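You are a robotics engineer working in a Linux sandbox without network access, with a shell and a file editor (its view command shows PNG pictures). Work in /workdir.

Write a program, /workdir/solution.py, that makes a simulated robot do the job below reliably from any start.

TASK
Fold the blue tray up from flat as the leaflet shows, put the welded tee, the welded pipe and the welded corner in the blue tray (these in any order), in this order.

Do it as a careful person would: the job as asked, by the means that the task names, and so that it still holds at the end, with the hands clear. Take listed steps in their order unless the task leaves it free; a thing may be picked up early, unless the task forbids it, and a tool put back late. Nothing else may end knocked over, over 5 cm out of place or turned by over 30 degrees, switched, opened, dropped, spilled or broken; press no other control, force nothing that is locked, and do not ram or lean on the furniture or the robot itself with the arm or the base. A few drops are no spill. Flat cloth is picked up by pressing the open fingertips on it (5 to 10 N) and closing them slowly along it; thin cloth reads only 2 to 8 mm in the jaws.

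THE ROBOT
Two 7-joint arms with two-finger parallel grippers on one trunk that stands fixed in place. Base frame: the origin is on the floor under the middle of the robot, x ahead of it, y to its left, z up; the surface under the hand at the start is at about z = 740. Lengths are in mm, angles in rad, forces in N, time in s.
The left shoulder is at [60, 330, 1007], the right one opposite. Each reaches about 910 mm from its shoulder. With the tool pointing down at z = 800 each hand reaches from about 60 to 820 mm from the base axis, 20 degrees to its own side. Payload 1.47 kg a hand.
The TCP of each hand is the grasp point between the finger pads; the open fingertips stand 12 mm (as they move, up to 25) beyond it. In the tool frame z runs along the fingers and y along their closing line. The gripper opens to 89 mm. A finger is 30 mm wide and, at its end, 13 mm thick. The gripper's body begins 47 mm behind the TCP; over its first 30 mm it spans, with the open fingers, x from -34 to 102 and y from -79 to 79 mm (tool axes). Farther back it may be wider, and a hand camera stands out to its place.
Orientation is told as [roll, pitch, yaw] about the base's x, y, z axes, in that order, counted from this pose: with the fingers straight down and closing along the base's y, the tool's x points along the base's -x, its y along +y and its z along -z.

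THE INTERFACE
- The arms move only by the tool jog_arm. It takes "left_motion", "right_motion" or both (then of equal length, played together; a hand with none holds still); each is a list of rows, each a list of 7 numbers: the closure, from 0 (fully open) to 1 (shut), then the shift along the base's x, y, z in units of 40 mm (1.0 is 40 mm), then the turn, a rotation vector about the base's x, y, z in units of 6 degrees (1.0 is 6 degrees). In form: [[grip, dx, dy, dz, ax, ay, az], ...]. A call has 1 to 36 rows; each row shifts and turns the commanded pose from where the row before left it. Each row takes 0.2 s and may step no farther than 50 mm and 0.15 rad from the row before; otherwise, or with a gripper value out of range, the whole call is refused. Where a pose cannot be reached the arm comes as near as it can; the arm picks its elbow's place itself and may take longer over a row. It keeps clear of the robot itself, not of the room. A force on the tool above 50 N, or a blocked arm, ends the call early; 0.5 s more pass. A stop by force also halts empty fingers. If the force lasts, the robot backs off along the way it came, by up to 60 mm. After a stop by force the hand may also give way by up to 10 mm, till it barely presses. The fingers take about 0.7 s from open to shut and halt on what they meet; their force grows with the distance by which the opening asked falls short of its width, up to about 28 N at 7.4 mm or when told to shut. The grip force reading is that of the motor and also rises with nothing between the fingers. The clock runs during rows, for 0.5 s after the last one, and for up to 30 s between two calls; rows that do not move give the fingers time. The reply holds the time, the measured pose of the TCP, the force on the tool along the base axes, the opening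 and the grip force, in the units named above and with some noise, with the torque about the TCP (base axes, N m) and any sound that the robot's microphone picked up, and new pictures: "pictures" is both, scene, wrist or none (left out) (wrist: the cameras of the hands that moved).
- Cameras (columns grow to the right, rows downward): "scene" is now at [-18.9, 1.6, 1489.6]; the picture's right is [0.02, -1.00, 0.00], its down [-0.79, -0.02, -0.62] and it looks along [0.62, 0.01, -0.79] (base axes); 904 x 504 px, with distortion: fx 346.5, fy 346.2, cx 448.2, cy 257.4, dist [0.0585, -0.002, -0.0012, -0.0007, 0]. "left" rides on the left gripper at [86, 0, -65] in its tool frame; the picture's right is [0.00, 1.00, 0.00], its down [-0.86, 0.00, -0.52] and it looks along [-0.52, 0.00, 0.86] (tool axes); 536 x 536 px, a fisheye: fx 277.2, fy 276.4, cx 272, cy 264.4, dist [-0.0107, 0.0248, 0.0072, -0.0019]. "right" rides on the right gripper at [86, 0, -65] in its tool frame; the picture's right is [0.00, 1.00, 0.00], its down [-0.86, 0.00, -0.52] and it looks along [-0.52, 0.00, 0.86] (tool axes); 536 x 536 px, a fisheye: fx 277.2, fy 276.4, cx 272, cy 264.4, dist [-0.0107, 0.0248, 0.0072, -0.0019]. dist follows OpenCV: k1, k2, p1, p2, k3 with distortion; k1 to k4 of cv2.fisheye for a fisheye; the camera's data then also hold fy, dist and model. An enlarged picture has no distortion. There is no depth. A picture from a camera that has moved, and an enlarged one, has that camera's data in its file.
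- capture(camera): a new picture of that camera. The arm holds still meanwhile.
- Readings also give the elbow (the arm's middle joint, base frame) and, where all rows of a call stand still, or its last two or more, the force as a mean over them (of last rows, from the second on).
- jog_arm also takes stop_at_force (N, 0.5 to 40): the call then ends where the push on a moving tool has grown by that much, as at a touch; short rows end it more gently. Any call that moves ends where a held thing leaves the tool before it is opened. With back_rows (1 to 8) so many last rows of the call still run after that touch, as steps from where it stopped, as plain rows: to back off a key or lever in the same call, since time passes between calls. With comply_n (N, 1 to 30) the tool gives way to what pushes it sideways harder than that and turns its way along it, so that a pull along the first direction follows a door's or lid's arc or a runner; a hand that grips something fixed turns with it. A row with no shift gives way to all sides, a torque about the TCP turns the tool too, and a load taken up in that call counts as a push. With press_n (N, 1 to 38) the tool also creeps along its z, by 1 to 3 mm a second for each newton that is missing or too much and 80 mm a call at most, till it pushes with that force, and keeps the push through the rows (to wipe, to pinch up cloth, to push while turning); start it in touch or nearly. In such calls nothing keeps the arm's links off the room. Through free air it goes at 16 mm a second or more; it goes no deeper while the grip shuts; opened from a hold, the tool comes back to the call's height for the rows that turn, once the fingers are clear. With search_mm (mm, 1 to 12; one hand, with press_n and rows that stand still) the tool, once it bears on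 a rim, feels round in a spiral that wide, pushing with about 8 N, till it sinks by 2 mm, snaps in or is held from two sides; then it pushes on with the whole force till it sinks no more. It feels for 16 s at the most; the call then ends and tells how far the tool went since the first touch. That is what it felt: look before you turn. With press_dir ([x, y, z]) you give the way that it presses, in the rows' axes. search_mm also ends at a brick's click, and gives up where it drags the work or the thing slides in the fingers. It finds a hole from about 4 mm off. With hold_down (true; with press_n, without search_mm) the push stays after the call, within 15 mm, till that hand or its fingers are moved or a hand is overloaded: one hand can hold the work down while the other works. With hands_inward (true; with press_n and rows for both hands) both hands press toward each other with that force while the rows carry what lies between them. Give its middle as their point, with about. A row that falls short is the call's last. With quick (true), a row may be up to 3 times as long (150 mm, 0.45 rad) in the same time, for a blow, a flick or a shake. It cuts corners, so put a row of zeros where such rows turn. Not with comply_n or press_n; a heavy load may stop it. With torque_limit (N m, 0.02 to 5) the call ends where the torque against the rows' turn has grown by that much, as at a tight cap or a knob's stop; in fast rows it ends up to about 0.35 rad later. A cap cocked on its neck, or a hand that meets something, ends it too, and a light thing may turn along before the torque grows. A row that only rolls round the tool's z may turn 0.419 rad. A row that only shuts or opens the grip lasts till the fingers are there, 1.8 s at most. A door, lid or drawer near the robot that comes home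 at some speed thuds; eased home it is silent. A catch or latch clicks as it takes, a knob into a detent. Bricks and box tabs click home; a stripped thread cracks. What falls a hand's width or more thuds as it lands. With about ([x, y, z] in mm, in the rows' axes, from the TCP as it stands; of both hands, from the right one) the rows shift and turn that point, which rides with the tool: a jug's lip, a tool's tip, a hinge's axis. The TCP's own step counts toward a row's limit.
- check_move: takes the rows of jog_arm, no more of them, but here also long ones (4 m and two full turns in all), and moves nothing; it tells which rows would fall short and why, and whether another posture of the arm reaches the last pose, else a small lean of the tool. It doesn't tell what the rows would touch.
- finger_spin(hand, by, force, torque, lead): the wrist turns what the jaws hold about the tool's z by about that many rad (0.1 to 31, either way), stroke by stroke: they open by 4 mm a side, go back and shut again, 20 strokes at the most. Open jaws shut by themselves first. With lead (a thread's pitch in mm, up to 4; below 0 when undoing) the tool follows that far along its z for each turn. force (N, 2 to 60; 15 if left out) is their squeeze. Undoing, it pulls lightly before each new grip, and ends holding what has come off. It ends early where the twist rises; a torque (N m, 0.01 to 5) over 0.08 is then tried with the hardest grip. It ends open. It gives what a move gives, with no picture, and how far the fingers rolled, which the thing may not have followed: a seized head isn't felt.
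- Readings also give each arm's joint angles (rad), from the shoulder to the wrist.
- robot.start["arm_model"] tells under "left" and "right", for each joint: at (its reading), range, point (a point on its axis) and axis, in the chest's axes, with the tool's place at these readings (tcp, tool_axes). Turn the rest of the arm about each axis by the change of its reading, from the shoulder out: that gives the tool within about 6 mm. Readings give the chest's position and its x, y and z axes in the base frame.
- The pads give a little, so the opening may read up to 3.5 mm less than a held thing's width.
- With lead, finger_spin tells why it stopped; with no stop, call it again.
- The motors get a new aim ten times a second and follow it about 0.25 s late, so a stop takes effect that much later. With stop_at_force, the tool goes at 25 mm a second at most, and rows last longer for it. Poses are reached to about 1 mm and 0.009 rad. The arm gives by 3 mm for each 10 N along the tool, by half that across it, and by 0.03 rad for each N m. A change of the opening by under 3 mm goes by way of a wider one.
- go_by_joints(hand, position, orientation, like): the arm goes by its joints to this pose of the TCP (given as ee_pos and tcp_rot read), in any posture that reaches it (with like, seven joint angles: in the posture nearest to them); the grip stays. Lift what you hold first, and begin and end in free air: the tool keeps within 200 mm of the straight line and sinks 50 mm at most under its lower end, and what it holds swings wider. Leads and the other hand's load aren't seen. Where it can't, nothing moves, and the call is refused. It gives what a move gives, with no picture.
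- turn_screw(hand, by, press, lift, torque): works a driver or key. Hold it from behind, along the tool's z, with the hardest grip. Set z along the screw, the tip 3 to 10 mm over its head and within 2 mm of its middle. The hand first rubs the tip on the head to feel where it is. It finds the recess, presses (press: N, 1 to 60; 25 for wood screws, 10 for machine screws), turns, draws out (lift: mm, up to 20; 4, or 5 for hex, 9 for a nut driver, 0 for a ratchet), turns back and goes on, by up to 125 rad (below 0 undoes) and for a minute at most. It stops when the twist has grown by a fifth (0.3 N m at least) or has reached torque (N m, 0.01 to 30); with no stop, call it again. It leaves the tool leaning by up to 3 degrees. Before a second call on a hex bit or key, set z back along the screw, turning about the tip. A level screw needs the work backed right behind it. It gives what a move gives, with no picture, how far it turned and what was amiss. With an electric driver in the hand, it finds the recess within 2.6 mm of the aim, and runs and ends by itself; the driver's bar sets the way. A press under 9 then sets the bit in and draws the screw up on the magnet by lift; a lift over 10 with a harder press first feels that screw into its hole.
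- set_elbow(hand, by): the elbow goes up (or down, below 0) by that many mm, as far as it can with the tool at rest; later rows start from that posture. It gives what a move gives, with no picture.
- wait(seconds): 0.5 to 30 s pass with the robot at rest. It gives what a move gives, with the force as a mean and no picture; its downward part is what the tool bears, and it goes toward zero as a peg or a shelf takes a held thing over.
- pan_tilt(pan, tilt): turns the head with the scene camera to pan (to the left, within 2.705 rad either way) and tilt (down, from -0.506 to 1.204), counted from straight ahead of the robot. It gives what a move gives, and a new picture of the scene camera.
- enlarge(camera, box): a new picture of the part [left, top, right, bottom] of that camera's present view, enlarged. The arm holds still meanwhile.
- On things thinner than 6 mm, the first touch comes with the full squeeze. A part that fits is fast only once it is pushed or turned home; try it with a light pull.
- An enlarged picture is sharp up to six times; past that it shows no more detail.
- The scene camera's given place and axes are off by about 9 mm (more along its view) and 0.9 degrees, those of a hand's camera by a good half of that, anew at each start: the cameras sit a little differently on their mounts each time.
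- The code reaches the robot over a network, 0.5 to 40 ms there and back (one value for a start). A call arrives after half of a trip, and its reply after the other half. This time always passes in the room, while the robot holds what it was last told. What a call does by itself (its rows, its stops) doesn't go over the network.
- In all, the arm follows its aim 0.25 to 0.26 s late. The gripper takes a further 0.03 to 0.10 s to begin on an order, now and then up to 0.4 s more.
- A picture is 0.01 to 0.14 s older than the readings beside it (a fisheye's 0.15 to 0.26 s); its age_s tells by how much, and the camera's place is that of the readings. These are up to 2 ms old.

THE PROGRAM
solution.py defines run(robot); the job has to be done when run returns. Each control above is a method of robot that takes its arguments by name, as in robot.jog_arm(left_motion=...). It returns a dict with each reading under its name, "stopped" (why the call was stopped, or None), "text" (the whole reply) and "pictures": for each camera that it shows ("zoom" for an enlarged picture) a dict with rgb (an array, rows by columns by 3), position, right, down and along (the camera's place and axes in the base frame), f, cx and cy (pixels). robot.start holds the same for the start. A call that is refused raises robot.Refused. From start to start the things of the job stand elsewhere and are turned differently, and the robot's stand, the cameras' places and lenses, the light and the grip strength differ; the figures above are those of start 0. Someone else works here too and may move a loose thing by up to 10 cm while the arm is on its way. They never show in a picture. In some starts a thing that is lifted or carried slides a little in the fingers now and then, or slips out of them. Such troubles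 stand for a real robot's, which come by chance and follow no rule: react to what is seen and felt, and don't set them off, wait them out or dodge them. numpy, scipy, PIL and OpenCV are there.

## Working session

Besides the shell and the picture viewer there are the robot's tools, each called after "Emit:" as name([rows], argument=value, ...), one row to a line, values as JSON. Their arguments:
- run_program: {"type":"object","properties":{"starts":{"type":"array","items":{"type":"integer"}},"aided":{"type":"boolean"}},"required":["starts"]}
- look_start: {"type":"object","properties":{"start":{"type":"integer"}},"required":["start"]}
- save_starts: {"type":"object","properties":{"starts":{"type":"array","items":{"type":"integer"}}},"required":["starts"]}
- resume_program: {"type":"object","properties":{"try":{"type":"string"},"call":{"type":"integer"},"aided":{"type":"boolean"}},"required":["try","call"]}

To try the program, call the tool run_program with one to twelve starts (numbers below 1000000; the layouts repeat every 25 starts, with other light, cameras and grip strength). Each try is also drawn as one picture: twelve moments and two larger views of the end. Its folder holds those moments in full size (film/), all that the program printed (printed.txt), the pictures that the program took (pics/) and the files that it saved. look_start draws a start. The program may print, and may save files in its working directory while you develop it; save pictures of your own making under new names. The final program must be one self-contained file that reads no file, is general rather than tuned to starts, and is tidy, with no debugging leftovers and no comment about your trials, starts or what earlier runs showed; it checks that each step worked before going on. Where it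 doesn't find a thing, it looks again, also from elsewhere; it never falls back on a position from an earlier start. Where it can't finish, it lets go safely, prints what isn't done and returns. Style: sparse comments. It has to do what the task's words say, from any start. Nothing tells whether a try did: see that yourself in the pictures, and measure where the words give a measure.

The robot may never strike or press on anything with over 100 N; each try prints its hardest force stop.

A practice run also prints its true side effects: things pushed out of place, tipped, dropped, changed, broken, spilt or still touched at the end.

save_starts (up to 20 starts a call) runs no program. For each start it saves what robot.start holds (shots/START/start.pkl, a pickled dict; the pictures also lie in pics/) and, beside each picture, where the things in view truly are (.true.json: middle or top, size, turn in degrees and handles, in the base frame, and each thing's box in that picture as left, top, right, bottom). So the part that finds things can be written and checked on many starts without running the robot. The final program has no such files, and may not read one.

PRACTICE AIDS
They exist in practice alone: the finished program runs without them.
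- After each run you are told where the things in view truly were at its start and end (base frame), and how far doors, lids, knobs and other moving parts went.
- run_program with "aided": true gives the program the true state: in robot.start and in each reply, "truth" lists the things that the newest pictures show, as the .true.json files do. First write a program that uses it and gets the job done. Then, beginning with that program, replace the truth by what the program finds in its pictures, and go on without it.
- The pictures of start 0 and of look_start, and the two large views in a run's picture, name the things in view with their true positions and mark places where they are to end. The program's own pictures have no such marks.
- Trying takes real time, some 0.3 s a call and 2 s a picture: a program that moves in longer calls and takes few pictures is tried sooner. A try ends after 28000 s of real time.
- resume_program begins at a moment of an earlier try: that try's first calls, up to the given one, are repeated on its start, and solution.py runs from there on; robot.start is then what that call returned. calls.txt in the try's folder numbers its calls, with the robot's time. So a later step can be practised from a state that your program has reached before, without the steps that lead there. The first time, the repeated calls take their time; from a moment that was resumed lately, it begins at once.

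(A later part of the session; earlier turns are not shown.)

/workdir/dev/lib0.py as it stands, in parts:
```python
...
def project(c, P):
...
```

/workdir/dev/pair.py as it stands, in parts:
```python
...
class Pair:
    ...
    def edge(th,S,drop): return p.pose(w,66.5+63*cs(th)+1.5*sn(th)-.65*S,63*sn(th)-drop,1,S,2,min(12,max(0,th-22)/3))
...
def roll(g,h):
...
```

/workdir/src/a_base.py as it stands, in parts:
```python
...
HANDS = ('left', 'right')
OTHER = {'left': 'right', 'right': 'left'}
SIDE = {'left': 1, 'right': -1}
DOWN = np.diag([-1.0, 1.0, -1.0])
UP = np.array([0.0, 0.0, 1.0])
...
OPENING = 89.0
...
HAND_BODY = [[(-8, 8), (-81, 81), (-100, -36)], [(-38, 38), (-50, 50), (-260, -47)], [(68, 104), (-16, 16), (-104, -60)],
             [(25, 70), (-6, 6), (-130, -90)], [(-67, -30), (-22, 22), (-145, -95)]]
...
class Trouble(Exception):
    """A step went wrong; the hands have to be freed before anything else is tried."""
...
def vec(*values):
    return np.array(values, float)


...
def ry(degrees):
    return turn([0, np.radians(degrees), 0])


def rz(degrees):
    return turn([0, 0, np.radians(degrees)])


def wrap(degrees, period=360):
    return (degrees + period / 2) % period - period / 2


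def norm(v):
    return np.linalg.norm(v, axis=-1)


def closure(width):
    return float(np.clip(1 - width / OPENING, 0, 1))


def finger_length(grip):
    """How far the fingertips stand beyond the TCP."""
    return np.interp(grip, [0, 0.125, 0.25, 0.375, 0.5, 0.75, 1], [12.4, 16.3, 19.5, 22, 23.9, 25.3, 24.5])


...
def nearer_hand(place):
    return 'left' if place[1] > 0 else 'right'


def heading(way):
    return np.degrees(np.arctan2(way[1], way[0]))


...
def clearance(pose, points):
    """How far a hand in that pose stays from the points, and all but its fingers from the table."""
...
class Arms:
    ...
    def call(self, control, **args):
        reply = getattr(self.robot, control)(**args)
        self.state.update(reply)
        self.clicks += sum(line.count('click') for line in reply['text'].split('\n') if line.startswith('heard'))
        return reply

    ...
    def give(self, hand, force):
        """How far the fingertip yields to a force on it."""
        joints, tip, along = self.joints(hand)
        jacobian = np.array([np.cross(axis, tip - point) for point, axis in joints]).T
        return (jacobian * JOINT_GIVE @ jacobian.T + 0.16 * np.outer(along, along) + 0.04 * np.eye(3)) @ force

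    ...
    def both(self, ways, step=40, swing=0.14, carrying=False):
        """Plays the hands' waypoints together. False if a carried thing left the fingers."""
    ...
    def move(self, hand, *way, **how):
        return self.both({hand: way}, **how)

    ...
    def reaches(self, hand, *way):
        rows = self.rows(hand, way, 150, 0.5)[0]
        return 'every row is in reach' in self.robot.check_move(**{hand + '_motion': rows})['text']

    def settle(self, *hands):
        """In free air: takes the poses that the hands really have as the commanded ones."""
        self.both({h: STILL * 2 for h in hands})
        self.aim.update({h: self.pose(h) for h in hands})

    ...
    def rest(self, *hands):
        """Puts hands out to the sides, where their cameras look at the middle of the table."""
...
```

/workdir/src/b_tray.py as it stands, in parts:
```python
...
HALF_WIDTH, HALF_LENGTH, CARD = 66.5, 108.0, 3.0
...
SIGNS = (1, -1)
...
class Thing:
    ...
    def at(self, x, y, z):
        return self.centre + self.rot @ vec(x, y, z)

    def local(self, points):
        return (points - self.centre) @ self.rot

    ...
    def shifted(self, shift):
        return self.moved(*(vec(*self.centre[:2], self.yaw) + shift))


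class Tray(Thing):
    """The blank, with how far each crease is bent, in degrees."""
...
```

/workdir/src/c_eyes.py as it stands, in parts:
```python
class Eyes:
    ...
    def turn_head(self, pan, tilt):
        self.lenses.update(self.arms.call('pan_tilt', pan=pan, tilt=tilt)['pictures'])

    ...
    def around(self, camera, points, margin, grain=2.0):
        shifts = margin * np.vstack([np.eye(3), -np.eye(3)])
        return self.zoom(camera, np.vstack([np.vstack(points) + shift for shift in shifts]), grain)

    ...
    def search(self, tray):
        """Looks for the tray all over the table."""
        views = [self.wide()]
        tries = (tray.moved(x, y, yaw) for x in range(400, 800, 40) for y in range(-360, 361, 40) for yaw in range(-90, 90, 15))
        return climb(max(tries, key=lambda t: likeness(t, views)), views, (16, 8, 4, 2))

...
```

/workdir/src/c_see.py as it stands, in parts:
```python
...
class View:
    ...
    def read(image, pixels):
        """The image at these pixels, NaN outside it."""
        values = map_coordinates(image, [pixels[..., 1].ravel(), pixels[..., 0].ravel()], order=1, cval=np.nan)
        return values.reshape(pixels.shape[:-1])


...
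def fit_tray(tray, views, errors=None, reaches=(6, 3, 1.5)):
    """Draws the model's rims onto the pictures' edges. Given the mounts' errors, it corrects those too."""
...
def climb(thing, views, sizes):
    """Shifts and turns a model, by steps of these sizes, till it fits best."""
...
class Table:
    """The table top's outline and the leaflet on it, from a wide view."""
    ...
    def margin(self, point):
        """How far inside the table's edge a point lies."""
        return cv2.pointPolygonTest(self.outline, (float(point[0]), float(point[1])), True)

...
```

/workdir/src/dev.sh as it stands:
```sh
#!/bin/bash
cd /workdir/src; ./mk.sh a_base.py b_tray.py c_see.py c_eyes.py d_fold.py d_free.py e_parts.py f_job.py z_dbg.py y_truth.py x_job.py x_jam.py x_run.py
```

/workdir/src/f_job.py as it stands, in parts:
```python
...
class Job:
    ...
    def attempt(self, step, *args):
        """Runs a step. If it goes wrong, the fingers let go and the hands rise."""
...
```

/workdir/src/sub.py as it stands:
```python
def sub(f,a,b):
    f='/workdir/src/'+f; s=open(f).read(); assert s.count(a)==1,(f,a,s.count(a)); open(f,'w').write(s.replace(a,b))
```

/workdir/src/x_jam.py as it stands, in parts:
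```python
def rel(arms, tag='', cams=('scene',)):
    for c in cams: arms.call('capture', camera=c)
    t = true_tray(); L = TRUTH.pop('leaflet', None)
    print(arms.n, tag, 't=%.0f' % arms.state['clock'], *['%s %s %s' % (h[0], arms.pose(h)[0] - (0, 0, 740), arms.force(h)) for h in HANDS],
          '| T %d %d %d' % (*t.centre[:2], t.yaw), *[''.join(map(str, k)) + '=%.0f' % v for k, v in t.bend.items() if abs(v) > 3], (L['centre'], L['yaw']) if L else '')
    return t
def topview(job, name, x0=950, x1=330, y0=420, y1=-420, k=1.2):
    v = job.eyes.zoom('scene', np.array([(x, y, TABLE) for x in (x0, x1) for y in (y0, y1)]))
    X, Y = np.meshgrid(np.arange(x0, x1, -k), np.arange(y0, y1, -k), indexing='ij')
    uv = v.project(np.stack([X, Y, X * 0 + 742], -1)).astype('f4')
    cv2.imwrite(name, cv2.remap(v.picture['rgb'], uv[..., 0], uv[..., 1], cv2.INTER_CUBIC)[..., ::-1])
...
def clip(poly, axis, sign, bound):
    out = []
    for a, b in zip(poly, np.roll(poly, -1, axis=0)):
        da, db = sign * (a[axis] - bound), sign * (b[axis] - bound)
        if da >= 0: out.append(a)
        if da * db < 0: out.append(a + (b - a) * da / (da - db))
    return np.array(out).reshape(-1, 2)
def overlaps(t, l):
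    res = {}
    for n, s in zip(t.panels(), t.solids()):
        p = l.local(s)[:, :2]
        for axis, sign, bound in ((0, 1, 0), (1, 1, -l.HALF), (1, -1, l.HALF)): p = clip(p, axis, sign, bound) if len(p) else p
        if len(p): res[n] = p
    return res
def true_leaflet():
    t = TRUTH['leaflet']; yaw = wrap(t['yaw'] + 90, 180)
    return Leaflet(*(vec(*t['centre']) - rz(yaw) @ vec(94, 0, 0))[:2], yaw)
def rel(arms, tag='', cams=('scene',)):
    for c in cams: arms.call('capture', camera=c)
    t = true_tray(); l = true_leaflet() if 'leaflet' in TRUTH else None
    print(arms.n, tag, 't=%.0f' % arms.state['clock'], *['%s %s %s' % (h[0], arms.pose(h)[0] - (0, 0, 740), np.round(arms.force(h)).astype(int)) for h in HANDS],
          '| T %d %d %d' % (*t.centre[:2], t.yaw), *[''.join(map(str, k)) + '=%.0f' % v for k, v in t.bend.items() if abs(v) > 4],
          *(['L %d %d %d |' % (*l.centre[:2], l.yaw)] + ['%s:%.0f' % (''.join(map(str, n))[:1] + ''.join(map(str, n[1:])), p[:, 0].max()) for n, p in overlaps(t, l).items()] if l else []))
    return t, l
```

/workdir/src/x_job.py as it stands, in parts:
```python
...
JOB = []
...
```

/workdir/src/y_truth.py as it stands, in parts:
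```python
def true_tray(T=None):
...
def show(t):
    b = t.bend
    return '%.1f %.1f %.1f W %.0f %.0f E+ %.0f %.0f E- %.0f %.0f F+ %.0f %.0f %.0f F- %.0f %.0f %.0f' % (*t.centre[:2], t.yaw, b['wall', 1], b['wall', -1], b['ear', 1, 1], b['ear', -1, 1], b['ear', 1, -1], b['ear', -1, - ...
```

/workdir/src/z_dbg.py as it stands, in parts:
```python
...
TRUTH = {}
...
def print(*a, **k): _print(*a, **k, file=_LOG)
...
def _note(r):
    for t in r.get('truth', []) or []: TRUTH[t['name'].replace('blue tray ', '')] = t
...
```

```bash
cd /workdir/runs; for s in 0 4 8 9; do echo "== $s"; cat 080_start$s/log.txt | sed -z 's/\n      hook in blank/ H/g' | cut -c1-200 | head -36; done
```

```text
== 0
8  t=13 l [440.  460.2 260. ] [0 0 0] r [ 439.5 -460.3  260.2] [ 0  1 -1] | T 618 -36 -16
slot (0, -101.5, 0) [-161.5  -30.     0. ] yj 148.77940299230306 yf 49.96716672098019 fence left margin 218.0479418371954
   !! hand gap 0 at 10
  File "solution.py", line 191, in move
    return self.both({hand: way}, **how)
           ~~~~~~~~~^^^^^^^^^^^^^^^^^^^^
  File "solution.py", line 1431, in _both2
    if worst<3: raise RuntimeError('hands would meet')
                ^^^^^^^^^^^^^^^^^^^^^^^^^^^^^^^^^^^^^^
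RuntimeError: hands would meet

== 4
7  t=13 l [439.9 460.  260.1] [0 0 0] r [ 439.9 -460.4  259.8] [-1  0  0] | T 575 2 52
slot (0, 101.5, 0) [-242.6  124.3    0. ] yj -18.713754217695765 yf 44.30272226832567 fence right margin 187.01690673828125
   !! hand gap 4 at 9
   !! hand gap 4 at 10
12 hover t=27 l [500.   63.3  41.1] [ 0  0 -1] r [696.7   9.6  31.5] [ 0  0 -1] | T 574 -7 54 L 774 -14 8 | i-1:16
   !! hand gap 7 at 12
14 fence t=29 l [500.   63.3  41.2] [0 0 0] r [756.   30.8  25.6] [-1  0  4] | T 580 -7 54 L 780 -18 10 | e1-1:1 i-1:14
17 slide t=32 l [504.6  46.6  28.6] [0 2 9] r [755.6  29.8  24.6] [0 0 2] | T 582 -10 54 L 782 -23 11 | e1-1:1 i-1:12 H [ 0.6 -1.5  2.4]
19 slide t=33 l [504.3  45.5  28. ] [-7  3 18] r [755.6  29.4  24.6] [0 0 2] | T 583 -10 54 L 783 -24 11 | e1-1:1 i-1:13 H [-1.1 -1.   1.8]
21 slide t=35 l [507.2  45.3  28.9] [0 0 2] r [755.6  29.7  24.6] [-2  0  4] | T 584 -11 54 L 784 -26 11 | e1-1:1 i-1:13 H [ 0.6 -2.   2.7]
23 slide t=36 l [503.5  47.6  27.7] [-4  1 15] r [755.5  29.7  25.1] [1 0 3] | T 583 -9 54 L 783 -27 11 | e1-1:2 i-1:13 H [-0.7  0.3  1.5]
25 slide t=37 l [503.9  48.6  29.1] [-1  0  4] r [755.7  29.5  24.8] [-1  0  3] | T 584 -9 54 L 784 -27 11 | e1-1:2 i-1:13 H [-0.2  1.4  2.9]
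27 slide t=39 l [500.2  50.6  27.8] [ 1 -1  4] r [755.6  29.7  25.1] [0 0 1] | T 582 -5 53 L 783 -27 11 | e1-1:1 i-1:11 H [-4.6  1.4  1.6]
29 slide t=40 l [498.1  53.2  27.4] [2 0 7] r [755.6  29.7  24.7] [-2 -1  5] | T 581 -2 52 L 781 -27 11 | e1-1:2 i-1:10 H [-7.3  1.9  1.2]
31 slide t=41 l [496.8  55.1  27.5] [ 1  1 14] r [754.7  30.4  24.8] [-2  0  3] | T 580 0 52 L 781 -26 11 | e1-1:1 i-1:9 H [-7.6  2.   1.3]
33 slide t=42 l [495.   54.5  27.8] [4 1 5] r [754.5  30.3  24.8] [-6 -1 12] | T 578 0 52 L 779 -27 11 | e1-1:1 i-1:9 H [-7.9  1.5  1.6]
   STOP 34 stopped in row 4 (left hand): the held thing left the tool; the commanded pose is now the measured one
36 slide t=46 l [493.8  57.7  27.5] [-2  2 23] r [752.5  30.8  25.4] [-3  0  3] | T 577 2 52 L 780 -27 12 | e1-1:0 i-1:7 H [-7.1  2.4  1.3]
   STOP 37 stopped in row 3 (left hand): the held thing left the tool; the commanded pose is now the measured one
39 slide t=48 l [490.4  57.3  27.6] [-3  1 13] r [752.   31.6  25.8] [-3 -1  2] | T 573 3 53 L 778 -24 12 | i-1:7 H [-6.2  1.4  1.4]
41 slide t=49 l [488.1  58.3  28.4] [1 0 3] r [752.4  31.3  25.5] [0 1 0] | T 571 4 53 L 776 -23 11 | i-1:8 H [-6.3  1.8  2.2]
   STOP 42 stopped in row 5 (left hand): the force on the tool passed its limit at 50 N (the readings are from after the stop); the commanded pose is now the measured one
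    arms.both({h: [(arms.aim[h][0] + step * min(1, 10 / norm(step)), None, None), *STILL * 2] for h, step in steps.items()}, step=4)
    ~~~~~~~~~^^^^^^^^^^^^^^^^^^^^^^^^^^^^^^^^^^^^^^^^^^^^^^^^^^^^^^^^^^^^^^^^^^^^^^^^^^^^^^^^^^^^^^^^^^^^^^^^^^^^^^^^^^^^^^^^^^^^^^^
  File "solution.py", line 1432, in _both2
    return _both(s,ways,step,swing,**kw)
  File "solution.py", line 184, in both
    raise Trouble(stopped)
<run_path>.Trouble: stopped in row 5 (left hand): the force on the tool passed its limit at 50 N (the readings are from after the stop); the commanded pose is now the measured one

== 8
7  t=12 l [440.2 460.2 259.9] [ 0  0 -1] r [ 439.9 -459.5  259.9] [0 0 0] | T 576 90 62
slot (0, 101.5, 0) [-234.2  144.     0. ] yj 65.91961836958544 yf 65.91961836958544 fence right margin 128.54842426348907
   !! hand gap 0 at 9
  File "solution.py", line 191, in move
    return self.both({hand: way}, **how)
           ~~~~~~~~~^^^^^^^^^^^^^^^^^^^^
  File "solution.py", line 1431, in _both2
    if worst<3: raise RuntimeError('hands would meet')
                ^^^^^^^^^^^^^^^^^^^^^^^^^^^^^^^^^^^^^^
RuntimeError: hands would meet

== 9
8  t=16 l [440. 460. 260.] [ 0  0 -1] r [ 440.3 -460.1  259.7] [0 0 0] | T 564 167 -44
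slot (0, -101.5, 0) [-252.2   36.8    0. ] yj 160.4097982802471 yf 116.81284989899572 fence left margin 126.45540681094431
   !! hand gap 9 at 10
   !! hand gap 9 at 11
13 hover t=30 l [688.4 191.9  27.9] [0 0 0] r [496.2  96.   41.8] [0 0 0] | T 564 167 -44 L 752 102 6 | e11:19 i1:41
15 fence t=32 l [726.3 216.9  27.2] [-1  0  1] r [496.2  96.1  42. ] [ 0 -1  0] | T 564 169 -44 L 752 102 6 | e11:19 i1:41
18 slide t=35 l [726.3 216.9  27.3] [0 0 0] r [500.9 104.2  29.3] [1 4 7] | T 564 168 -44 L 752 102 6 | e11:19 i1:41 H [-1.1  7.7  3. ]
20 slide t=36 l [726.6 216.7  27.7] [-1  0  1] r [500.  102.8  29.2] [2 2 7] | T 564 168 -44 L 752 102 6 | e11:19 i1:41 H [-0.7  6.2  2.9]
22 slide t=37 l [726.6 216.8  28.1] [-1  0  2] r [499.2 101.1  28.9] [-2 -1 16] | T 564 168 -44 L 752 102 6 | e11:19 i1:41 H [-0.3  4.4  2.6]
24 slide t=38 l [726.7 216.7  27.6] [-1  0  1] r [498.9 101.5  28.6] [-1  0  9] | T 565 168 -44 L 752 102 6 | e11:20 i1:42 H [-1.5  3.6  2.4]
26 slide t=39 l [726.4 216.6  27.2] [-1  0  0] r [498.8 100.5  29. ] [-1  0 10] | T 565 168 -44 L 752 102 6 | e11:20 i1:42 H [-0.9  2.9  2.8]
28 slide t=41 l [726.1 216.9  27.1] [-1  0  1] r [496.   98.5  27.8] [1 0 4] | T 565 168 -44 L 752 102 6 | e11:20 i1:42 H [-1.4 -0.6  1.6]
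30 slide t=42 l [726.  216.8  27.4] [ 0 -1  0] r [494.2  97.4  27.4] [3 2 8] | T 565 167 -44 L 752 102 6 | e11:20 i1:42 H [-2.6 -1.7  1.1]
32 slide t=43 l [726.1 216.6  28.1] [-3  0  3] r [493.1  95.5  27.3] [ 2  3 14] | T 564 165 -44 L 752 102 6 | e11:19 i1:41 H [-2.7 -1.6  1. ]
34 slide t=44 l [725.7 216.4  27.7] [-1  0  1] r [490.9  94.   27.5] [4 3 5] | T 563 162 -44 L 752 102 6 | e11:17 i1:39 H [-4.5 -1.5  1.2]
36 slide t=46 l [725.4 215.8  27.9] [-5  0  6] r [489.6  91.9  27.4] [ 2  3 15] | T 563 159 -44 L 752 102 6 | e11:17 i1:39 H [-6.1 -1.6  1.1]
38 slide t=47 l [724.7 214.5  28.5] [-5 -2  3] r [487.9  89.4  27.4] [8 4 5] | T 562 156 -44 L 752 102 6 | e11:16 i1:38 H [-6.9 -1.8  1.1]
40 slide t=48 l [724.1 213.6  28.7] [-7 -2  2] r [486.9  87.1  27.5] [11  5  6] | T 561 154 -44 L 752 102 6 | e11:15 i1:37 H [-6.6 -1.8  1.2]
42 8 t=49 l [724.1 213.5  29. ] [-7 -2  5] r [486.4  86.4  27.4] [ 5  5 19] | T 561 154 -44 L 752 102 6 | e11:15 i1:37 H [-6.4 -2.6  1.1] 56.5
44 14 t=51 l [724.3 213.7  29.5] [-13  -5   6] r [485.7  86.1  27.3] [ 7  5 21] | T 561 153 -44 L 752 102 6 | e11:15 i1:36 H [-7.4 -2.4  1. ] 57.2
46 20 t=52 l [724.5 213.4  29.7] [-21  -5  10] r [484.9  85.7  27.6] [16  9 17] | T 560 153 -44 L 752 102 6 | e11:14 i1:35 H [-7.  -2.3  1.2] 57.2
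48 26 t=53 l [724.4 213.2  30.3] [-19  -8   6] r [484.   85.2  27.8] [20 12 19] | T 560 152 -44 L 752 102 6 | e11:13 i1:35 H [-7.9 -2.3  1.4] 57.2
50 32 t=55 l [724.6 214.1  30.9] [-26 -10   6] r [483.1  85.1  28.1] [27 13 16] | T 560 152 -44 L 752 102 6 | e11:13 i1:35 H [-8.4 -2.8  1.7] 57.2
52 32 t=56 l [724.9 214.3  31. ] [-28 -12   6] r [482.8  84.9  28.4] [34 17 12] | T 560 152 -44 L 752 102 6 | e11:13 i1:35 H [-8.5 -3.   2. ] 57.2
54 32 t=57 l [725.  214.2  31.1] [-30 -12  10] r [482.   84.6  28.8] [26 14 20] | T 560 152 -44 L 752 102 6 | e11:13 i1:35 H [-8.8 -3.8  2.4] 56.7
56 32 t=58 l [725.1 214.2  30.9] [-31 -11  11] r [481.2  84.3  29.1] [29 17 18] | T 560 152 -44 L 752 102 6 | e11:13 i1:35 H [-9.3 -4.5  2.7] 55.6
59 32 t=70 l [725.4 213.4  31. ] [-30 -11  13] r [480.8  83.8  29.2] [28 16 14] | T 560 151 -44 L 752 102 6 | e11:13 i1:35 H [-10.   -4.4   2.8] 55.6
62 32 t=82 l [725.2 213.   31. ] [-29 -13  13] r [479.8  83.1  29.1] [30 15 16] | T 559 150 -44 L 752 102 6 | e11:12 i1:34 H [-10.2  -4.2   2.7] 55.6
65 32 t=93 l [725.2 213.4  30.6] [-30 -13  15] r [479.5  82.8  29.1] [31 16 17] | T 559 150 -44 L 752 102 6 | e11:12 i1:34 H [-10.2  -4.6   2.7] 55.6
68 32 t=105 l [724.9 213.5  30.5] [-29 -12  16] r [479.2  82.2  29. ] [31 17 14] | T 559 149 -44 L 752 102 6 | e11:12 i1:34 H [-10.7  -4.5   2.6] 55.2
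71 32 t=116 l [724.8 213.5  30.4] [-29 -12  17] r [478.8  81.8  29. ] [32 16 15] | T 558 149 -44 L 752 102 6 | e11:11 i1:33 H [-10.   -4.4   2.6] 55.2
74 32 t=128 l [725.6 214.3  30.3] [-27 -12  18] r [470.2  80.9  28.4] [13  7 24] | T 559 149 -44 L 752 102 6 | e11:12 i1:34 H [-16.2 -12.4   2. ] 57.8
77 32 t=140 l [727.8 218.5  28.4] [-21 -10  18] r [460.5  76.9  27. ] [10  3 24] | T 560 149 -45 L 752 102 6 | e11:14 i1:37 H [-19.2 -23.3   0.7] 59.8
90 end t=165 l [439.8 459.8 260. ] [0 0 0] r [ 440.  -460.   260.1] [0 0 0] | T 556 152 -47 L 751 84 7 | e11:15 i1:43
```

```bash
cd /workdir/src; cat > d_free.py <<'EOF'


SLOT_X, SLOT_Y = 35.5, 101.5


def under(tray, leaflet, margin=10):
    """The blank's rim points that lie behind the leaflet's foot, or nearly so, in the leaflet's axes."""
    points = leaflet.local(tray.points())
    return points[(points[:, 0] > -margin) & (np.abs(points[:, 1]) < leaflet.HALF + margin)]


def find_slots(view, tray, end):
    """The blank, moved to where a close view shows the two slots at one end of its floor."""
    grid = np.stack(np.meshgrid(np.arange(-85, 86.0), SLOT_Y * end + np.arange(-40, 41.0), CARD), axis=-1)[:, :, 0]
    tint = cv2.blur(np.nan_to_num(view.read(view.tint, view.project(tray.centre + grid @ tray.rot.T))), (27, 3))
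    dip = np.minimum(np.roll(tint, 6, axis=0), np.roll(tint, -6, axis=0)) - tint
    wide = cv2.dilate(dip, np.ones((3, 1)))
    pairs = np.minimum(wide[:, :-71], wide[:, 71:])[8:-8]
    if pairs.max() < 0.15 * np.median(tint):
        raise Trouble('the slots are not to be seen')
    row, column = np.unravel_index(np.argmax(pairs), pairs.shape)
    near, far = (grid[row + 6 + np.argmax(dip[row + 6:row + 11, c]), c] for c in (column, column + 71))
    turned = tray.shifted((0, 0, heading(far - near) / 2))
    return turned.shifted((*(tray.at(*(near + far) / 2) - turned.at(0, SLOT_Y * end, CARD))[:2], 0))


class Edge:
    """A leaning hand, told by the middle of its fingertips' lowest edge."""

    def __init__(self, arms, hand, out, lean, width):
        self.arms, self.hand, self.grip = arms, hand, closure(width)
        self.rot = rz(heading(-out)) @ ry(-lean) @ DOWN
        self.corner = vec(15, 0, finger_length(self.grip))

    def pose(self, point):
        return point - self.rot @ self.corner, self.rot, self.grip

    def where(self):
        place, rot = self.arms.pose(self.hand)
        return place + rot @ self.corner

    def force(self):
        return self.arms.force(self.hand)

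    def corrected(self, shift, force, spin=0):
        """The way to an aim that shifts the edge, changes the force on it and turns the hand about it."""
        step = 0.7 * (shift - self.arms.give(self.hand, force))
        place, rot = self.arms.aim[self.hand]
        point = place + rot @ self.corner + step * min(1, 10 / norm(step))
        self.rot = rz(spin) @ self.rot
        return [self.pose(point)]


def body(pose):
    boxes = [np.stack(np.meshgrid(*(np.linspace(*span, 6) for span in box)), axis=-1) for box in HAND_BODY]
    return pose[0] + np.reshape(boxes, (-1, 3)) @ pose[1].T


def plan_tug(arms, tray, leaflet, end):
    """The hand for the slots, the hand for the leaflet, and where along the leaflet's foot that one bears."""
    out, slots = tray.rot[:, 1] * end, tray.at(0, SLOT_Y * end, CARD)
    opposite = leaflet.local(slots)[1]
    offset = under(tray, leaflet)[:, 1].mean() - opposite
    first = nearer_hand(400 * out - leaflet.at(0, opposite, 0))
    for hand in first, OTHER[first]:
        hook, fence = Edge(arms, hand, out, LEAN, 56), Edge(arms, OTHER[hand], -leaflet.rot[:, 0], 30, OPENING)
        places = [np.clip(opposite + np.sign(offset) * d, -155, 155) for d in np.arange(min(abs(offset), 45), 200, 10)]
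        places = [y for y in places if clearance(hook.pose(slots + UP * 20), body(fence.pose(leaflet.at(-25, y, 16)))) > 15]
        if places and arms.reaches(fence.hand, *(fence.pose(leaflet.at(-20, places[0], z)) for z in (150, 16))):
            return hook, fence, places[0]
    raise Trouble('the leaflet is out of reach')


def bear(arms, seconds, ways):
    """Moves hands that bear on things and lets their forces settle. A jolt may end either early."""
    try:
        arms.both(ways, step=4)
    except Trouble:
        pass
    if arms.call('wait', seconds=seconds)['stopped']:
        arms.aim.update({hand: arms.pose(hand) for hand in ways if norm(arms.force(hand)) < 5})


def tug(arms, eyes, tray, table, home):
    """One hand holds the leaflet back, the other catches the floor's slots and draws the blank out from under it."""
    leaflet = table.leaflet
    back, side = leaflet.rot[:, 0], leaflet.rot[:, 1]
    end = -np.sign(tray.rot[:, 1] @ back)
    hook, fence, along = plan_tug(arms, tray, leaflet, end)

    def sight(tray):
        return find_slots(eyes.around(hook.hand, [tray.at(s * 50, SLOT_Y * end, 0) for s in SIGNS], 45, 1), tray, end)

    arms.both({fence.hand: [fence.pose(leaflet.at(-25, along, z)) for z in (170, 18)],
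               hook.hand: [hook.pose(tray.at(0, 170 * end, 90) + (0, 90 * SIDE[hook.hand], 0))]})
    arms.move(hook.hand, hook.pose(tray.at(0, 80 * end, 45)))
    arms.settle(*HANDS)
    error = (sight(tray).centre - tray.centre)
    tray, leaflet = tray.shifted((*error[:2], 0)), leaflet.shifted((*error[:2], 0))
    post = leaflet.at(5 + np.clip(table.leaflet.local(home.at(0, along, 0))[0], -20, 20), along, 14)
    arms.move(fence.hand, fence.pose(post), step=10)
    tray = sight(tray)
    out, slots = tray.rot[:, 1] * end, tray.at(0, SLOT_Y * end, CARD)
    hook.rot = rz(heading(-out)) @ ry(-LEAN) @ DOWN
    way = rz(np.clip(wrap(heading(-back) - heading(out)), -35, 35)) @ out
    start = slots - way * 9
    arms.move(hook.hand, hook.pose(start + UP * 10), step=20)
    arms.move(hook.hand, hook.pose(start - arms.give(hook.hand, UP * 8)), step=5)
    for gone in range(0, 25, 3):
        bear(arms, 0.5, {hook.hand: hook.corrected((start + way * gone - hook.where()) * (1, 1, 0), UP * (8 - hook.force()[2]) / 2)})
        WATCH_TUG(arms, hook, fence, 'slide')
        if gone > 9 and hook.force() @ way < -8:
            break
    taut, began = hook.where(), arms.state['clock']
    reach = max(abs((post - taut) @ side), 45) + 10
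    while arms.state['clock'] < began + ROUND and abs((post - hook.where()) @ side) < reach:
        pull, held = hook.force() @ back, -fence.force() @ back
        if held > 4:
            taut = hook.where()
        if norm(hook.where() - taut) > 30 or table.margin(hook.where()) < 15:
            break
        more = np.clip(PULL - pull, -8, 7)
        sideways = hook.force() @ side
        sideways = np.clip(np.clip(sideways, -3, 3) - sideways, -8, 8)
        twist = arms.state[hook.hand + '_torque'][2]
        force = back * more + side * sideways + UP * (7 + 0.38 * (pull + more) - hook.force()[2])
        bear(arms, 2 if abs(more) + abs(sideways) > 4 else 10,
             {hook.hand: hook.corrected(back * ((post - fence.where()) @ back), force, np.clip(2 * twist, -2, 2)),
              fence.hand: fence.corrected(post - fence.where(), -back * more * (held > 4))})
        WATCH_TUG(arms, hook, fence, 'pull')
    for _ in range(2):
        bear(arms, 0.5, {edge.hand: edge.corrected(np.zeros(3), UP * 4 - edge.force()) for edge in (hook, fence)})
    arms.move(fence.hand, fence.pose(fence.where() - back * 15 + UP * 5), step=5)
    arms.both({hook.hand: [hook.pose(hook.where() + UP * 40), hook.pose(hook.where() + (0, 120 * SIDE[hook.hand], 110))],
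               fence.hand: [fence.pose(fence.where() + (-10, 0, 40)), fence.pose(fence.where() + (-10, 60 * SIDE[fence.hand], 140))]})
EOF
cat > x_run.py <<'EOF'
LEAN, PULL, ROUND = 20, 33, 150
def WATCH_TUG(arms, hook, fence, tag):
    arms.call('capture', camera='scene') if 0 else None
    f0 = {h: arms.force(h) for h in HANDS}; st = dict(arms.state); R = arms.robot.capture(camera='scene'); _note(R)
    t = true_tray(); l = true_leaflet() if 'leaflet' in TRUTH else None
    H = t.local(hook.where()); H[1] = abs(H[1]) - SLOT_Y
    print(arms.n, tag[0], 't=%.0f' % arms.state['clock'], 'hook', np.round(hook.where()[:2]).astype(int), H, np.round(hook.force()).astype(int), 'tq %.1f' % arms.state[hook.hand + '_torque'][2], 'dy %.1f' % wrap(heading(hook.rot[:, 1]) - t.yaw, 180),
          'f', np.round(fence.where() - (0, 0, 740)).astype(int), np.round(fence.force()).astype(int), '| T %d %d %d' % (*t.centre[:2], t.yaw),
          *(['L %d %d %d' % (*l.centre[:2], l.yaw)] + ['%s:%.0f' % (n[0][0], p[:, 0].max()) for n, p in overlaps(t, l).items()] if l else []))
_fs = find_slots
def find_slots(view, tray, end):
    cv2.imwrite('slots_%d.png' % JOB[0].arms.n, view.picture['rgb'][..., ::-1])
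    r = _fs(view, tray, end); t = true_tray()
    print('   slots error', t.local(r.at(0, SLOT_Y * end, 0)), '%.1f' % wrap(r.yaw - t.yaw, 180)); return r
def MAIN(robot):
    job = Job(robot); arms = job.arms; home = None; tray = None
    arms.rest(*HANDS); job.eyes.turn_head(0, 0.9)
    for k in range(2):
        arms.rest(*HANDS)
        tray = job.eyes.search(Tray(0, 0, 0))
        view = job.eyes.wide(); table = Table(view); tray = fit_tray(climb(tray, [view], (8, 4, 2)), [view]); l = table.leaflet; home = home or l
        print(show(tray)[:20], l.centre, l.yaw, 'deep', under(tray, l, 150)[:, 0].max()); rel(arms)
        if not len(under(tray, l)): break
        job.attempt(tug, arms, job.eyes, tray, table, home)
    arms.rest(*HANDS); rel(arms, 'end')
    topview(job, 'top1.png')
EOF
./dev.sh
```

```text
(no output)
```

```bash
cd /workdir/src; export PYTHONPATH=/workdir/src; cat sub.py; python3 - <<'EOF'
from sub import sub
sub('d_free.py', "body(fence.pose(leaflet.at(-25, y, 16)))) > 15]", "body(fence.pose(leaflet.at(-30, y, 10)))) > 15]")
sub('d_free.py', "leaflet.at(-20, places[0], z)) for z in (150, 16)", "leaflet.at(-20, places[0], z)) for z in (150, 10)")
sub('d_free.py', "leaflet.at(-25, along, z)) for z in (170, 18)", "leaflet.at(-30, along, z)) for z in (170, 16)")
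sub('d_free.py', "post = leaflet.at(5 + np.clip(table.leaflet.local(home.at(0, along, 0))[0], -20, 20), along, 14)", "post = leaflet.at(np.clip(table.leaflet.local(home.at(0, along, 0))[0], -20, 20) - 10, along, 10)")
EOF
./dev.sh
```

```text
def sub(f,a,b):
    f='/workdir/src/'+f; s=open(f).read(); assert s.count(a)==1,(f,a,s.count(a)); open(f,'w').write(s.replace(a,b))
```

Emit:
run_program(starts=[0,4,8,9], aided=true)

```text
start 0: the program ran to its end; ended at 47 s after 30 calls; force stops 0; side effects: none; picture: runs/081_start0/film.png
truly, at the start (base frame, mm): blue tray middle [618.0, -36.0, 743.0], turned 74.0 degrees; welded tee middle [564.0, 298.0, 758.0], turned 31.0 degrees; blue tray inside top [614.0, -35.0, 744.0], turned 74.0 degrees; welded pipe middle [548.0, -401.0, 760.0], turned -156.0 degrees; welded corner middle [609.0, -439.0, 758.0], turned -97.0 degrees; blue tray right back ear middle [562.0, 120.0, 742.0], turned to 0.4 degrees (shut 90.0, open 0.0); blue tray back wall middle [524.0, -9.0, 742.0], turned to 0.0 degrees (shut 90.0, open 0.0); blue tray right outer wall middle [656.0, 99.0, 742.0], turned to 0.2 degrees (shut 90.0, open 0.0); blue tray right wall top middle [666.0, 133.0, 742.0], turned to 0.0 degrees (shut 90.0, open 0.0); blue tray left back ear middle [488.0, -139.0, 743.0], turned to -0.0 degrees (shut 90.0, open 0.0); blue tray right inner wall middle [675.0, 166.0, 742.0], turned to 0.0 degrees (shut 90.0, open 0.0); blue tray left inner wall middle [561.0, -237.0, 744.0], turned to -0.0 degrees (shut 90.0, open 0.0); blue tray left outer wall middle [580.0, -171.0, 744.0], turned to -0.3 degrees (shut 90.0, open 0.0); blue tray right front ear middle [748.0, 68.0, 743.0], turned to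 1.5 degrees (shut 90.0, open 0.0); blue tray left wall top middle [571.0, -204.0, 744.0], turned to -0.0 degrees (shut 90.0, open 0.0); blue tray front wall middle [713.0, -62.0, 743.0], turned to 0.3 degrees (shut 90.0, open 0.0)
truly, at the end (base frame, mm): blue tray middle [618.0, -36.0, 743.0], turned 74.0 degrees; welded tee middle [564.0, 298.0, 758.0], turned 31.0 degrees; blue tray inside top [614.0, -35.0, 744.0], turned 74.0 degrees; welded pipe middle [548.0, -401.0, 760.0], turned -156.0 degrees; welded corner middle [609.0, -439.0, 758.0], turned -97.0 degrees; blue tray left inner wall middle [561.0, -237.0, 744.0], turned to -0.0 degrees (shut 90.0, open 0.0); blue tray left wall top middle [571.0, -204.0, 744.0], turned to -0.0 degrees (shut 90.0, open 0.0); long apron middle [604.0, -751.0, 767.0], turned 0.0 degrees; blue tray left outer wall middle [580.0, -171.0, 744.0], turned to -0.3 degrees (shut 90.0, open 0.0); blue tray left back ear middle [488.0, -139.0, 743.0], turned to -0.0 degrees (shut 90.0, open 0.0); blue tray left front ear middle [675.0, -192.0, 744.0], turned to -0.0 degrees (shut 90.0, open 0.0); long apron middle [604.0, -797.0, 767.0], turned 0.0 degrees; blue tray right back ear middle [562.0, 120.0, 742.0], turned to 0.4 degrees (shut 90.0, open 0.0)
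truly, parts that move: blue tray right back ear turns from 90 (shut) to 0 (open) degrees: 0.4 at the start, 0.4 to 0.4 on the way, 0.4 at the end; blue tray back wall turns from 90 (shut) to 0 (open) degrees: 0 at the start, 0 to 0 on the way, 0 at the end; blue tray right outer wall turns from 90 (shut) to 0 (open) degrees: 0.2 at the start, 0.2 to 0.2 on the way, 0.2 at the end; blue tray right wall top turns from 90 (shut) to 0 (open) degrees: 0 at the start, 0 to 0 on the way, 0 at the end; blue tray left back ear turns from 90 (shut) to 0 (open) degrees: -0 at the start, -0 to -0 on the way, -0 at the end; blue tray right inner wall turns from 90 (shut) to 0 (open) degrees: 0 at the start, 0 to 0 on the way, 0 at the end; blue tray left inner wall turns from 90 (shut) to 0 (open) degrees: -0 at the start, -0 to -0 on the way, -0 at the end; blue tray left outer wall turns from 90 (shut) to 0 (open) degrees: -0.3 at the start, -0.3 to -0.3 on the way, -0.3 at the end
27 end t=47 l [439.9 460.1 259.9] [0 0 0] r [ 440.4 -460.   260. ] [ 0  0 -1] | T 618 -36 -16 L 755 -96 1 | w1:19 e11:25

start 4: the program ran to its end; ended at 171 s after 157 calls; force stops 14, the hardest at 50 N; side effects: none; picture: runs/081_start4/film.png
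truly, at the start (base frame, mm): blue tray middle [575.0, 10.0, 743.0], turned 139.0 degrees; welded tee middle [548.0, 291.0, 758.0], turned 26.0 degrees; blue tray inside top [573.0, 7.0, 745.0], turned 139.0 degrees; welded pipe middle [502.0, -254.0, 760.0], turned 11.0 degrees; welded corner middle [681.0, -272.0, 758.0], turned -160.0 degrees; blue tray right inner wall middle [417.0, 147.0, 743.0], turned to 0.2 degrees (shut 90.0, open 0.0); blue tray right wall top middle [443.0, 125.0, 743.0], turned to 0.0 degrees (shut 90.0, open 0.0); blue tray right outer wall middle [470.0, 102.0, 743.0], turned to -0.1 degrees (shut 90.0, open 0.0); blue tray right front ear middle [537.0, 172.0, 745.0], turned to -0.1 degrees (shut 90.0, open 0.0); blue tray right back ear middle [410.0, 26.0, 742.0], turned to 0.0 degrees (shut 90.0, open 0.0); blue tray back wall middle [511.0, -64.0, 742.0], turned to 1.4 degrees (shut 90.0, open 0.0); blue tray front wall middle [640.0, 84.0, 745.0], turned to -0.2 degrees (shut 90.0, open 0.0); blue tray left back ear middle [614.0, -151.0, 742.0], turned to 0.5 degrees (shut 90.0, open 0.0); blue tray left outer wall middle [681.0, -82.0, 744.0], turned to 1.1 degrees (shut 90.0, open 0.0); blue tray left wall top middle [707.0, -105.0, 744.0], turned to 0.2 degrees (shut 90.0, open 0.0); blue tray left inner wall middle [733.0, -127.0, 745.0], turned to 0.1 degrees (shut 90.0, open 0.0)
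truly, at the end (base frame, mm): blue tray middle [544.0, -17.0, 742.0], turned 149.0 degrees; welded tee middle [548.0, 291.0, 758.0], turned 26.0 degrees; blue tray inside top [542.0, -20.0, 744.0], turned 149.0 degrees; welded pipe middle [502.0, -254.0, 760.0], turned 11.0 degrees; welded corner middle [681.0, -272.0, 758.0], turned -160.0 degrees; long apron middle [554.0, -701.0, 767.0], turned 0.0 degrees; long apron middle [554.0, -747.0, 767.0], turned 0.0 degrees; blue tray right front ear middle [477.0, 135.0, 743.0], turned to -0.3 degrees (shut 90.0, open 0.0); long rib middle [554.0, -793.0, 767.0], turned 0.0 degrees; blue tray left back ear middle [610.0, -169.0, 742.0], turned to 0.3 degrees (shut 90.0, open 0.0); blue tray back wall middle [493.0, -101.0, 741.0], turned to 0.7 degrees (shut 90.0, open 0.0)
truly, parts that move: blue tray right inner wall turns from 90 (shut) to 0 (open) degrees: 0.2 at the start, -0.5 to 0.2 on the way, -0 at the end; blue tray right wall top turns from 90 (shut) to 0 (open) degrees: 0 at the start, -0.5 to 0.3 on the way, -0.1 at the end; blue tray right outer wall turns from 90 (shut) to 0 (open) degrees: -0.1 at the start, -0.2 to 2.4 on the way, -0 at the end; blue tray right front ear turns from 90 (shut) to 0 (open) degrees: -0.1 at the start, -0.6 to 1.5 on the way, -0.3 at the end; blue tray right back ear turns from 90 (shut) to 0 (open) degrees: 0 at the start, 0 to 1.1 on the way, 0.1 at the end; blue tray back wall turns from 90 (shut) to 0 (open) degrees: 1.4 at the start, 0.1 to 2.2 on the way, 0.7 at the end; blue tray front wall turns from 90 (shut) to 0 (open) degrees: -0.2 at the start, -0.6 to 2.1 on the way, -0.1 at the end; blue tray left back ear turns from 90 (shut) to 0 (open) degrees: 0.5 at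 the start, 0.3 to 0.7 on the way, 0.3 at the end
120 end t=171 l [440.5 459.2 259.5] [0 1 0] r [ 440.  -460.2  260.4] [0 0 0] | T 544 -17 59 L 772 -50 4 | i-1:5

start 8: the program ran to its end; ended at 132 s after 109 calls; force stops 0; side effects: none; picture: runs/081_start8/film.png
truly, at the start (base frame, mm): blue tray middle [591.0, 93.0, 747.0], turned 152.0 degrees; welded tee middle [625.0, 297.0, 758.0], turned -92.0 degrees; blue tray inside top [589.0, 89.0, 748.0], turned 152.0 degrees; welded pipe middle [433.0, -477.0, 760.0], turned 106.0 degrees; welded corner middle [765.0, -255.0, 758.0], turned 69.0 degrees; blue tray right wall top middle [436.0, 174.0, 753.0], turned to -0.1 degrees (shut 90.0, open 0.0); blue tray right inner wall middle [406.0, 190.0, 754.0], turned to -0.0 degrees (shut 90.0, open 0.0); blue tray right outer wall middle [467.0, 157.0, 752.0], turned to -0.5 degrees (shut 90.0, open 0.0); blue tray right back ear middle [426.0, 69.0, 751.0], turned to 0.1 degrees (shut 90.0, open 0.0); blue tray right front ear middle [516.0, 241.0, 752.0], turned to -0.2 degrees (shut 90.0, open 0.0); blue tray back wall middle [545.0, 6.0, 746.0], turned to 0.5 degrees (shut 90.0, open 0.0); blue tray front wall middle [636.0, 180.0, 747.0], turned to -1.7 degrees (shut 90.0, open 0.0); blue tray left back ear middle [665.0, -56.0, 742.0], turned to 2.0 degrees (shut 90.0, open 0.0)
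truly, at the end (base frame, mm): blue tray middle [551.0, 104.0, 746.0], turned 160.0 degrees; welded tee middle [625.0, 297.0, 758.0], turned -92.0 degrees; blue tray inside top [550.0, 101.0, 747.0], turned 160.0 degrees; welded pipe middle [433.0, -477.0, 760.0], turned 106.0 degrees; welded corner middle [765.0, -255.0, 758.0], turned 69.0 degrees; blue tray left front ear middle [711.0, 150.0, 743.0], turned to 1.9 degrees (shut 90.0, open 0.0); blue tray left outer wall middle [683.0, 57.0, 743.0], turned to 2.6 degrees (shut 90.0, open 0.0); blue tray left wall top middle [716.0, 45.0, 744.0], turned to 0.1 degrees (shut 90.0, open 0.0); blue tray right outer wall middle [419.0, 151.0, 749.0], turned to -0.5 degrees (shut 90.0, open 0.0); blue tray front wall middle [584.0, 197.0, 746.0], turned to -1.6 degrees (shut 90.0, open 0.0); blue tray left inner wall middle [748.0, 34.0, 744.0], turned to 0.1 degrees (shut 90.0, open 0.0); blue tray right wall top middle [387.0, 163.0, 750.0], turned to -0.1 degrees (shut 90.0, open 0.0); blue tray right front ear middle [457.0, 241.0, 750.0], turned to -0.1 degrees (shut 90.0, open 0.0); leaflet middle [819.0, 59.0, 873.0], turned -79.0 degrees; blue tray right back ear middle [392.0, 59.0, 749.0], turned to -0.0 degrees (shut 90.0, open 0.0); blue tray back wall middle [518.0, 12.0, 745.0], turned to 0.4 degrees (shut 90.0, open 0.0)
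truly, parts that move: blue tray right wall top turns from 90 (shut) to 0 (open) degrees: -0.1 at the start, -0.2 to 0.7 on the way, -0.1 at the end; blue tray right inner wall turns from 90 (shut) to 0 (open) degrees: -0 at the start, -0.1 to 0.2 on the way, 0.1 at the end; blue tray right outer wall turns from 90 (shut) to 0 (open) degrees: -0.5 at the start, -0.9 to 0.8 on the way, -0.5 at the end; blue tray right back ear turns from 90 (shut) to 0 (open) degrees: 0.1 at the start, 0 to 1.1 on the way, -0 at the end; blue tray right front ear turns from 90 (shut) to 0 (open) degrees: -0.2 at the start, -0.2 to 0.3 on the way, -0.1 at the end; blue tray back wall turns from 90 (shut) to 0 (open) degrees: 0.5 at the start, 0.4 to 1 on the way, 0.4 at the end; blue tray front wall turns from 90 (shut) to 0 (open) degrees: -1.7 at the start, -1.9 to -1.2 on the way, -1.6 at the end; blue tray left back ear turns from 90 (shut) to 0 (open) degrees: 2 at the start, -0.3 to 2.1 on the way, 1.9 at the end

start 9: the program ran to its end; ended at 253 s after 196 calls; force stops 1, the hardest at 50 N; side effects: none; picture: runs/081_start9/film.png
truly, at the start (base frame, mm): blue tray middle [564.0, 167.0, 742.0], turned -134.0 degrees; welded tee middle [512.0, 396.0, 758.0], turned -21.0 degrees; blue tray inside top [566.0, 165.0, 744.0], turned -134.0 degrees; welded pipe middle [649.0, -130.0, 760.0], turned -80.0 degrees; welded corner middle [604.0, -58.0, 758.0], turned -148.0 degrees; blue tray left front ear middle [588.0, 332.0, 742.0], turned to -0.0 degrees (shut 90.0, open 0.0); blue tray right inner wall middle [418.0, 17.0, 742.0], turned to -0.0 degrees (shut 90.0, open 0.0); blue tray front wall middle [493.0, 236.0, 742.0], turned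 to 0.8 degrees (shut 90.0, open 0.0); blue tray right back ear middle [539.0, 3.0, 745.0], turned to -0.0 degrees (shut 90.0, open 0.0); blue tray right wall top middle [442.0, 42.0, 742.0], turned to -0.0 degrees (shut 90.0, open 0.0); blue tray right outer wall middle [466.0, 67.0, 742.0], turned to 0.1 degrees (shut 90.0, open 0.0); blue tray left outer wall middle [661.0, 268.0, 744.0], turned to 2.7 degrees (shut 90.0, open 0.0); blue tray left wall top middle [685.0, 293.0, 745.0], turned to -0.6 degrees (shut 90.0, open 0.0); blue tray left inner wall middle [709.0, 318.0, 746.0], turned to -1.3 degrees (shut 90.0, open 0.0); blue tray right front ear middle [400.0, 138.0, 742.0], turned to 0.4 degrees (shut 90.0, open 0.0); blue tray back wall middle [634.0, 99.0, 745.0], turned to 2.2 degrees (shut 90.0, open 0.0)
truly, at the end (base frame, mm): blue tray middle [574.0, 163.0, 742.0], turned -131.0 degrees; welded tee middle [512.0, 396.0, 758.0], turned -21.0 degrees; blue tray inside top [577.0, 161.0, 744.0], turned -131.0 degrees; welded pipe middle [649.0, -130.0, 760.0], turned -80.0 degrees; welded corner middle [604.0, -58.0, 758.0], turned -148.0 degrees; blue tray left front ear middle [590.0, 329.0, 742.0], turned to 0.3 degrees (shut 90.0, open 0.0); blue tray front wall middle [500.0, 228.0, 742.0], turned to 0.6 degrees (shut 90.0, open 0.0); blue tray left outer wall middle [666.0, 269.0, 743.0], turned to 2.4 degrees (shut 90.0, open 0.0); blue tray left wall top middle [689.0, 295.0, 745.0], turned to 0.1 degrees (shut 90.0, open 0.0); blue tray left inner wall middle [712.0, 321.0, 745.0], turned to -1.8 degrees (shut 90.0, open 0.0); long apron middle [604.0, -751.0, 767.0], turned 0.0 degrees; blue tray right front ear middle [413.0, 126.0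, 742.0], turned to 1.2 degrees (shut 90.0, open 0.0); long apron middle [604.0, -797.0, 767.0], turned 0.0 degrees
truly, parts that move: blue tray left front ear turns from 90 (shut) to 0 (open) degrees: -0 at the start, -0 to 0.3 on the way, 0.3 at the end; blue tray right inner wall turns from 90 (shut) to 0 (open) degrees: -0 at the start, -0 to -0 on the way, 0 at the end; blue tray front wall turns from 90 (shut) to 0 (open) degrees: 0.8 at the start, 0.6 to 0.8 on the way, 0.6 at the end; blue tray right back ear turns from 90 (shut) to 0 (open) degrees: -0 at the start, -0 to 0.1 on the way, 0.1 at the end; blue tray right wall top turns from 90 (shut) to 0 (open) degrees: -0 at the start, -0 to 0.2 on the way, 0.2 at the end; blue tray right outer wall turns from 90 (shut) to 0 (open) degrees: 0.1 at the start, -0.1 to 0.7 on the way, 0 at the end; blue tray left outer wall turns from 90 (shut) to 0 (open) degrees: 2.7 at the start, 1.8 to 3.1 on the way, 2.4 at the end; blue tray left wall top turns from 90 (shut) to 0 (open) degrees: -0.6 at the start, -0.7 to 0.9 on the way, 0.1 at the end
147 end t=253 l [440.4 459.7 260. ] [0 0 0] r [ 439.9 -459.4  259.9] [ 0 -1  0] | T 574 163 -41 L 757 103 6 | e11:22 i1:39
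```

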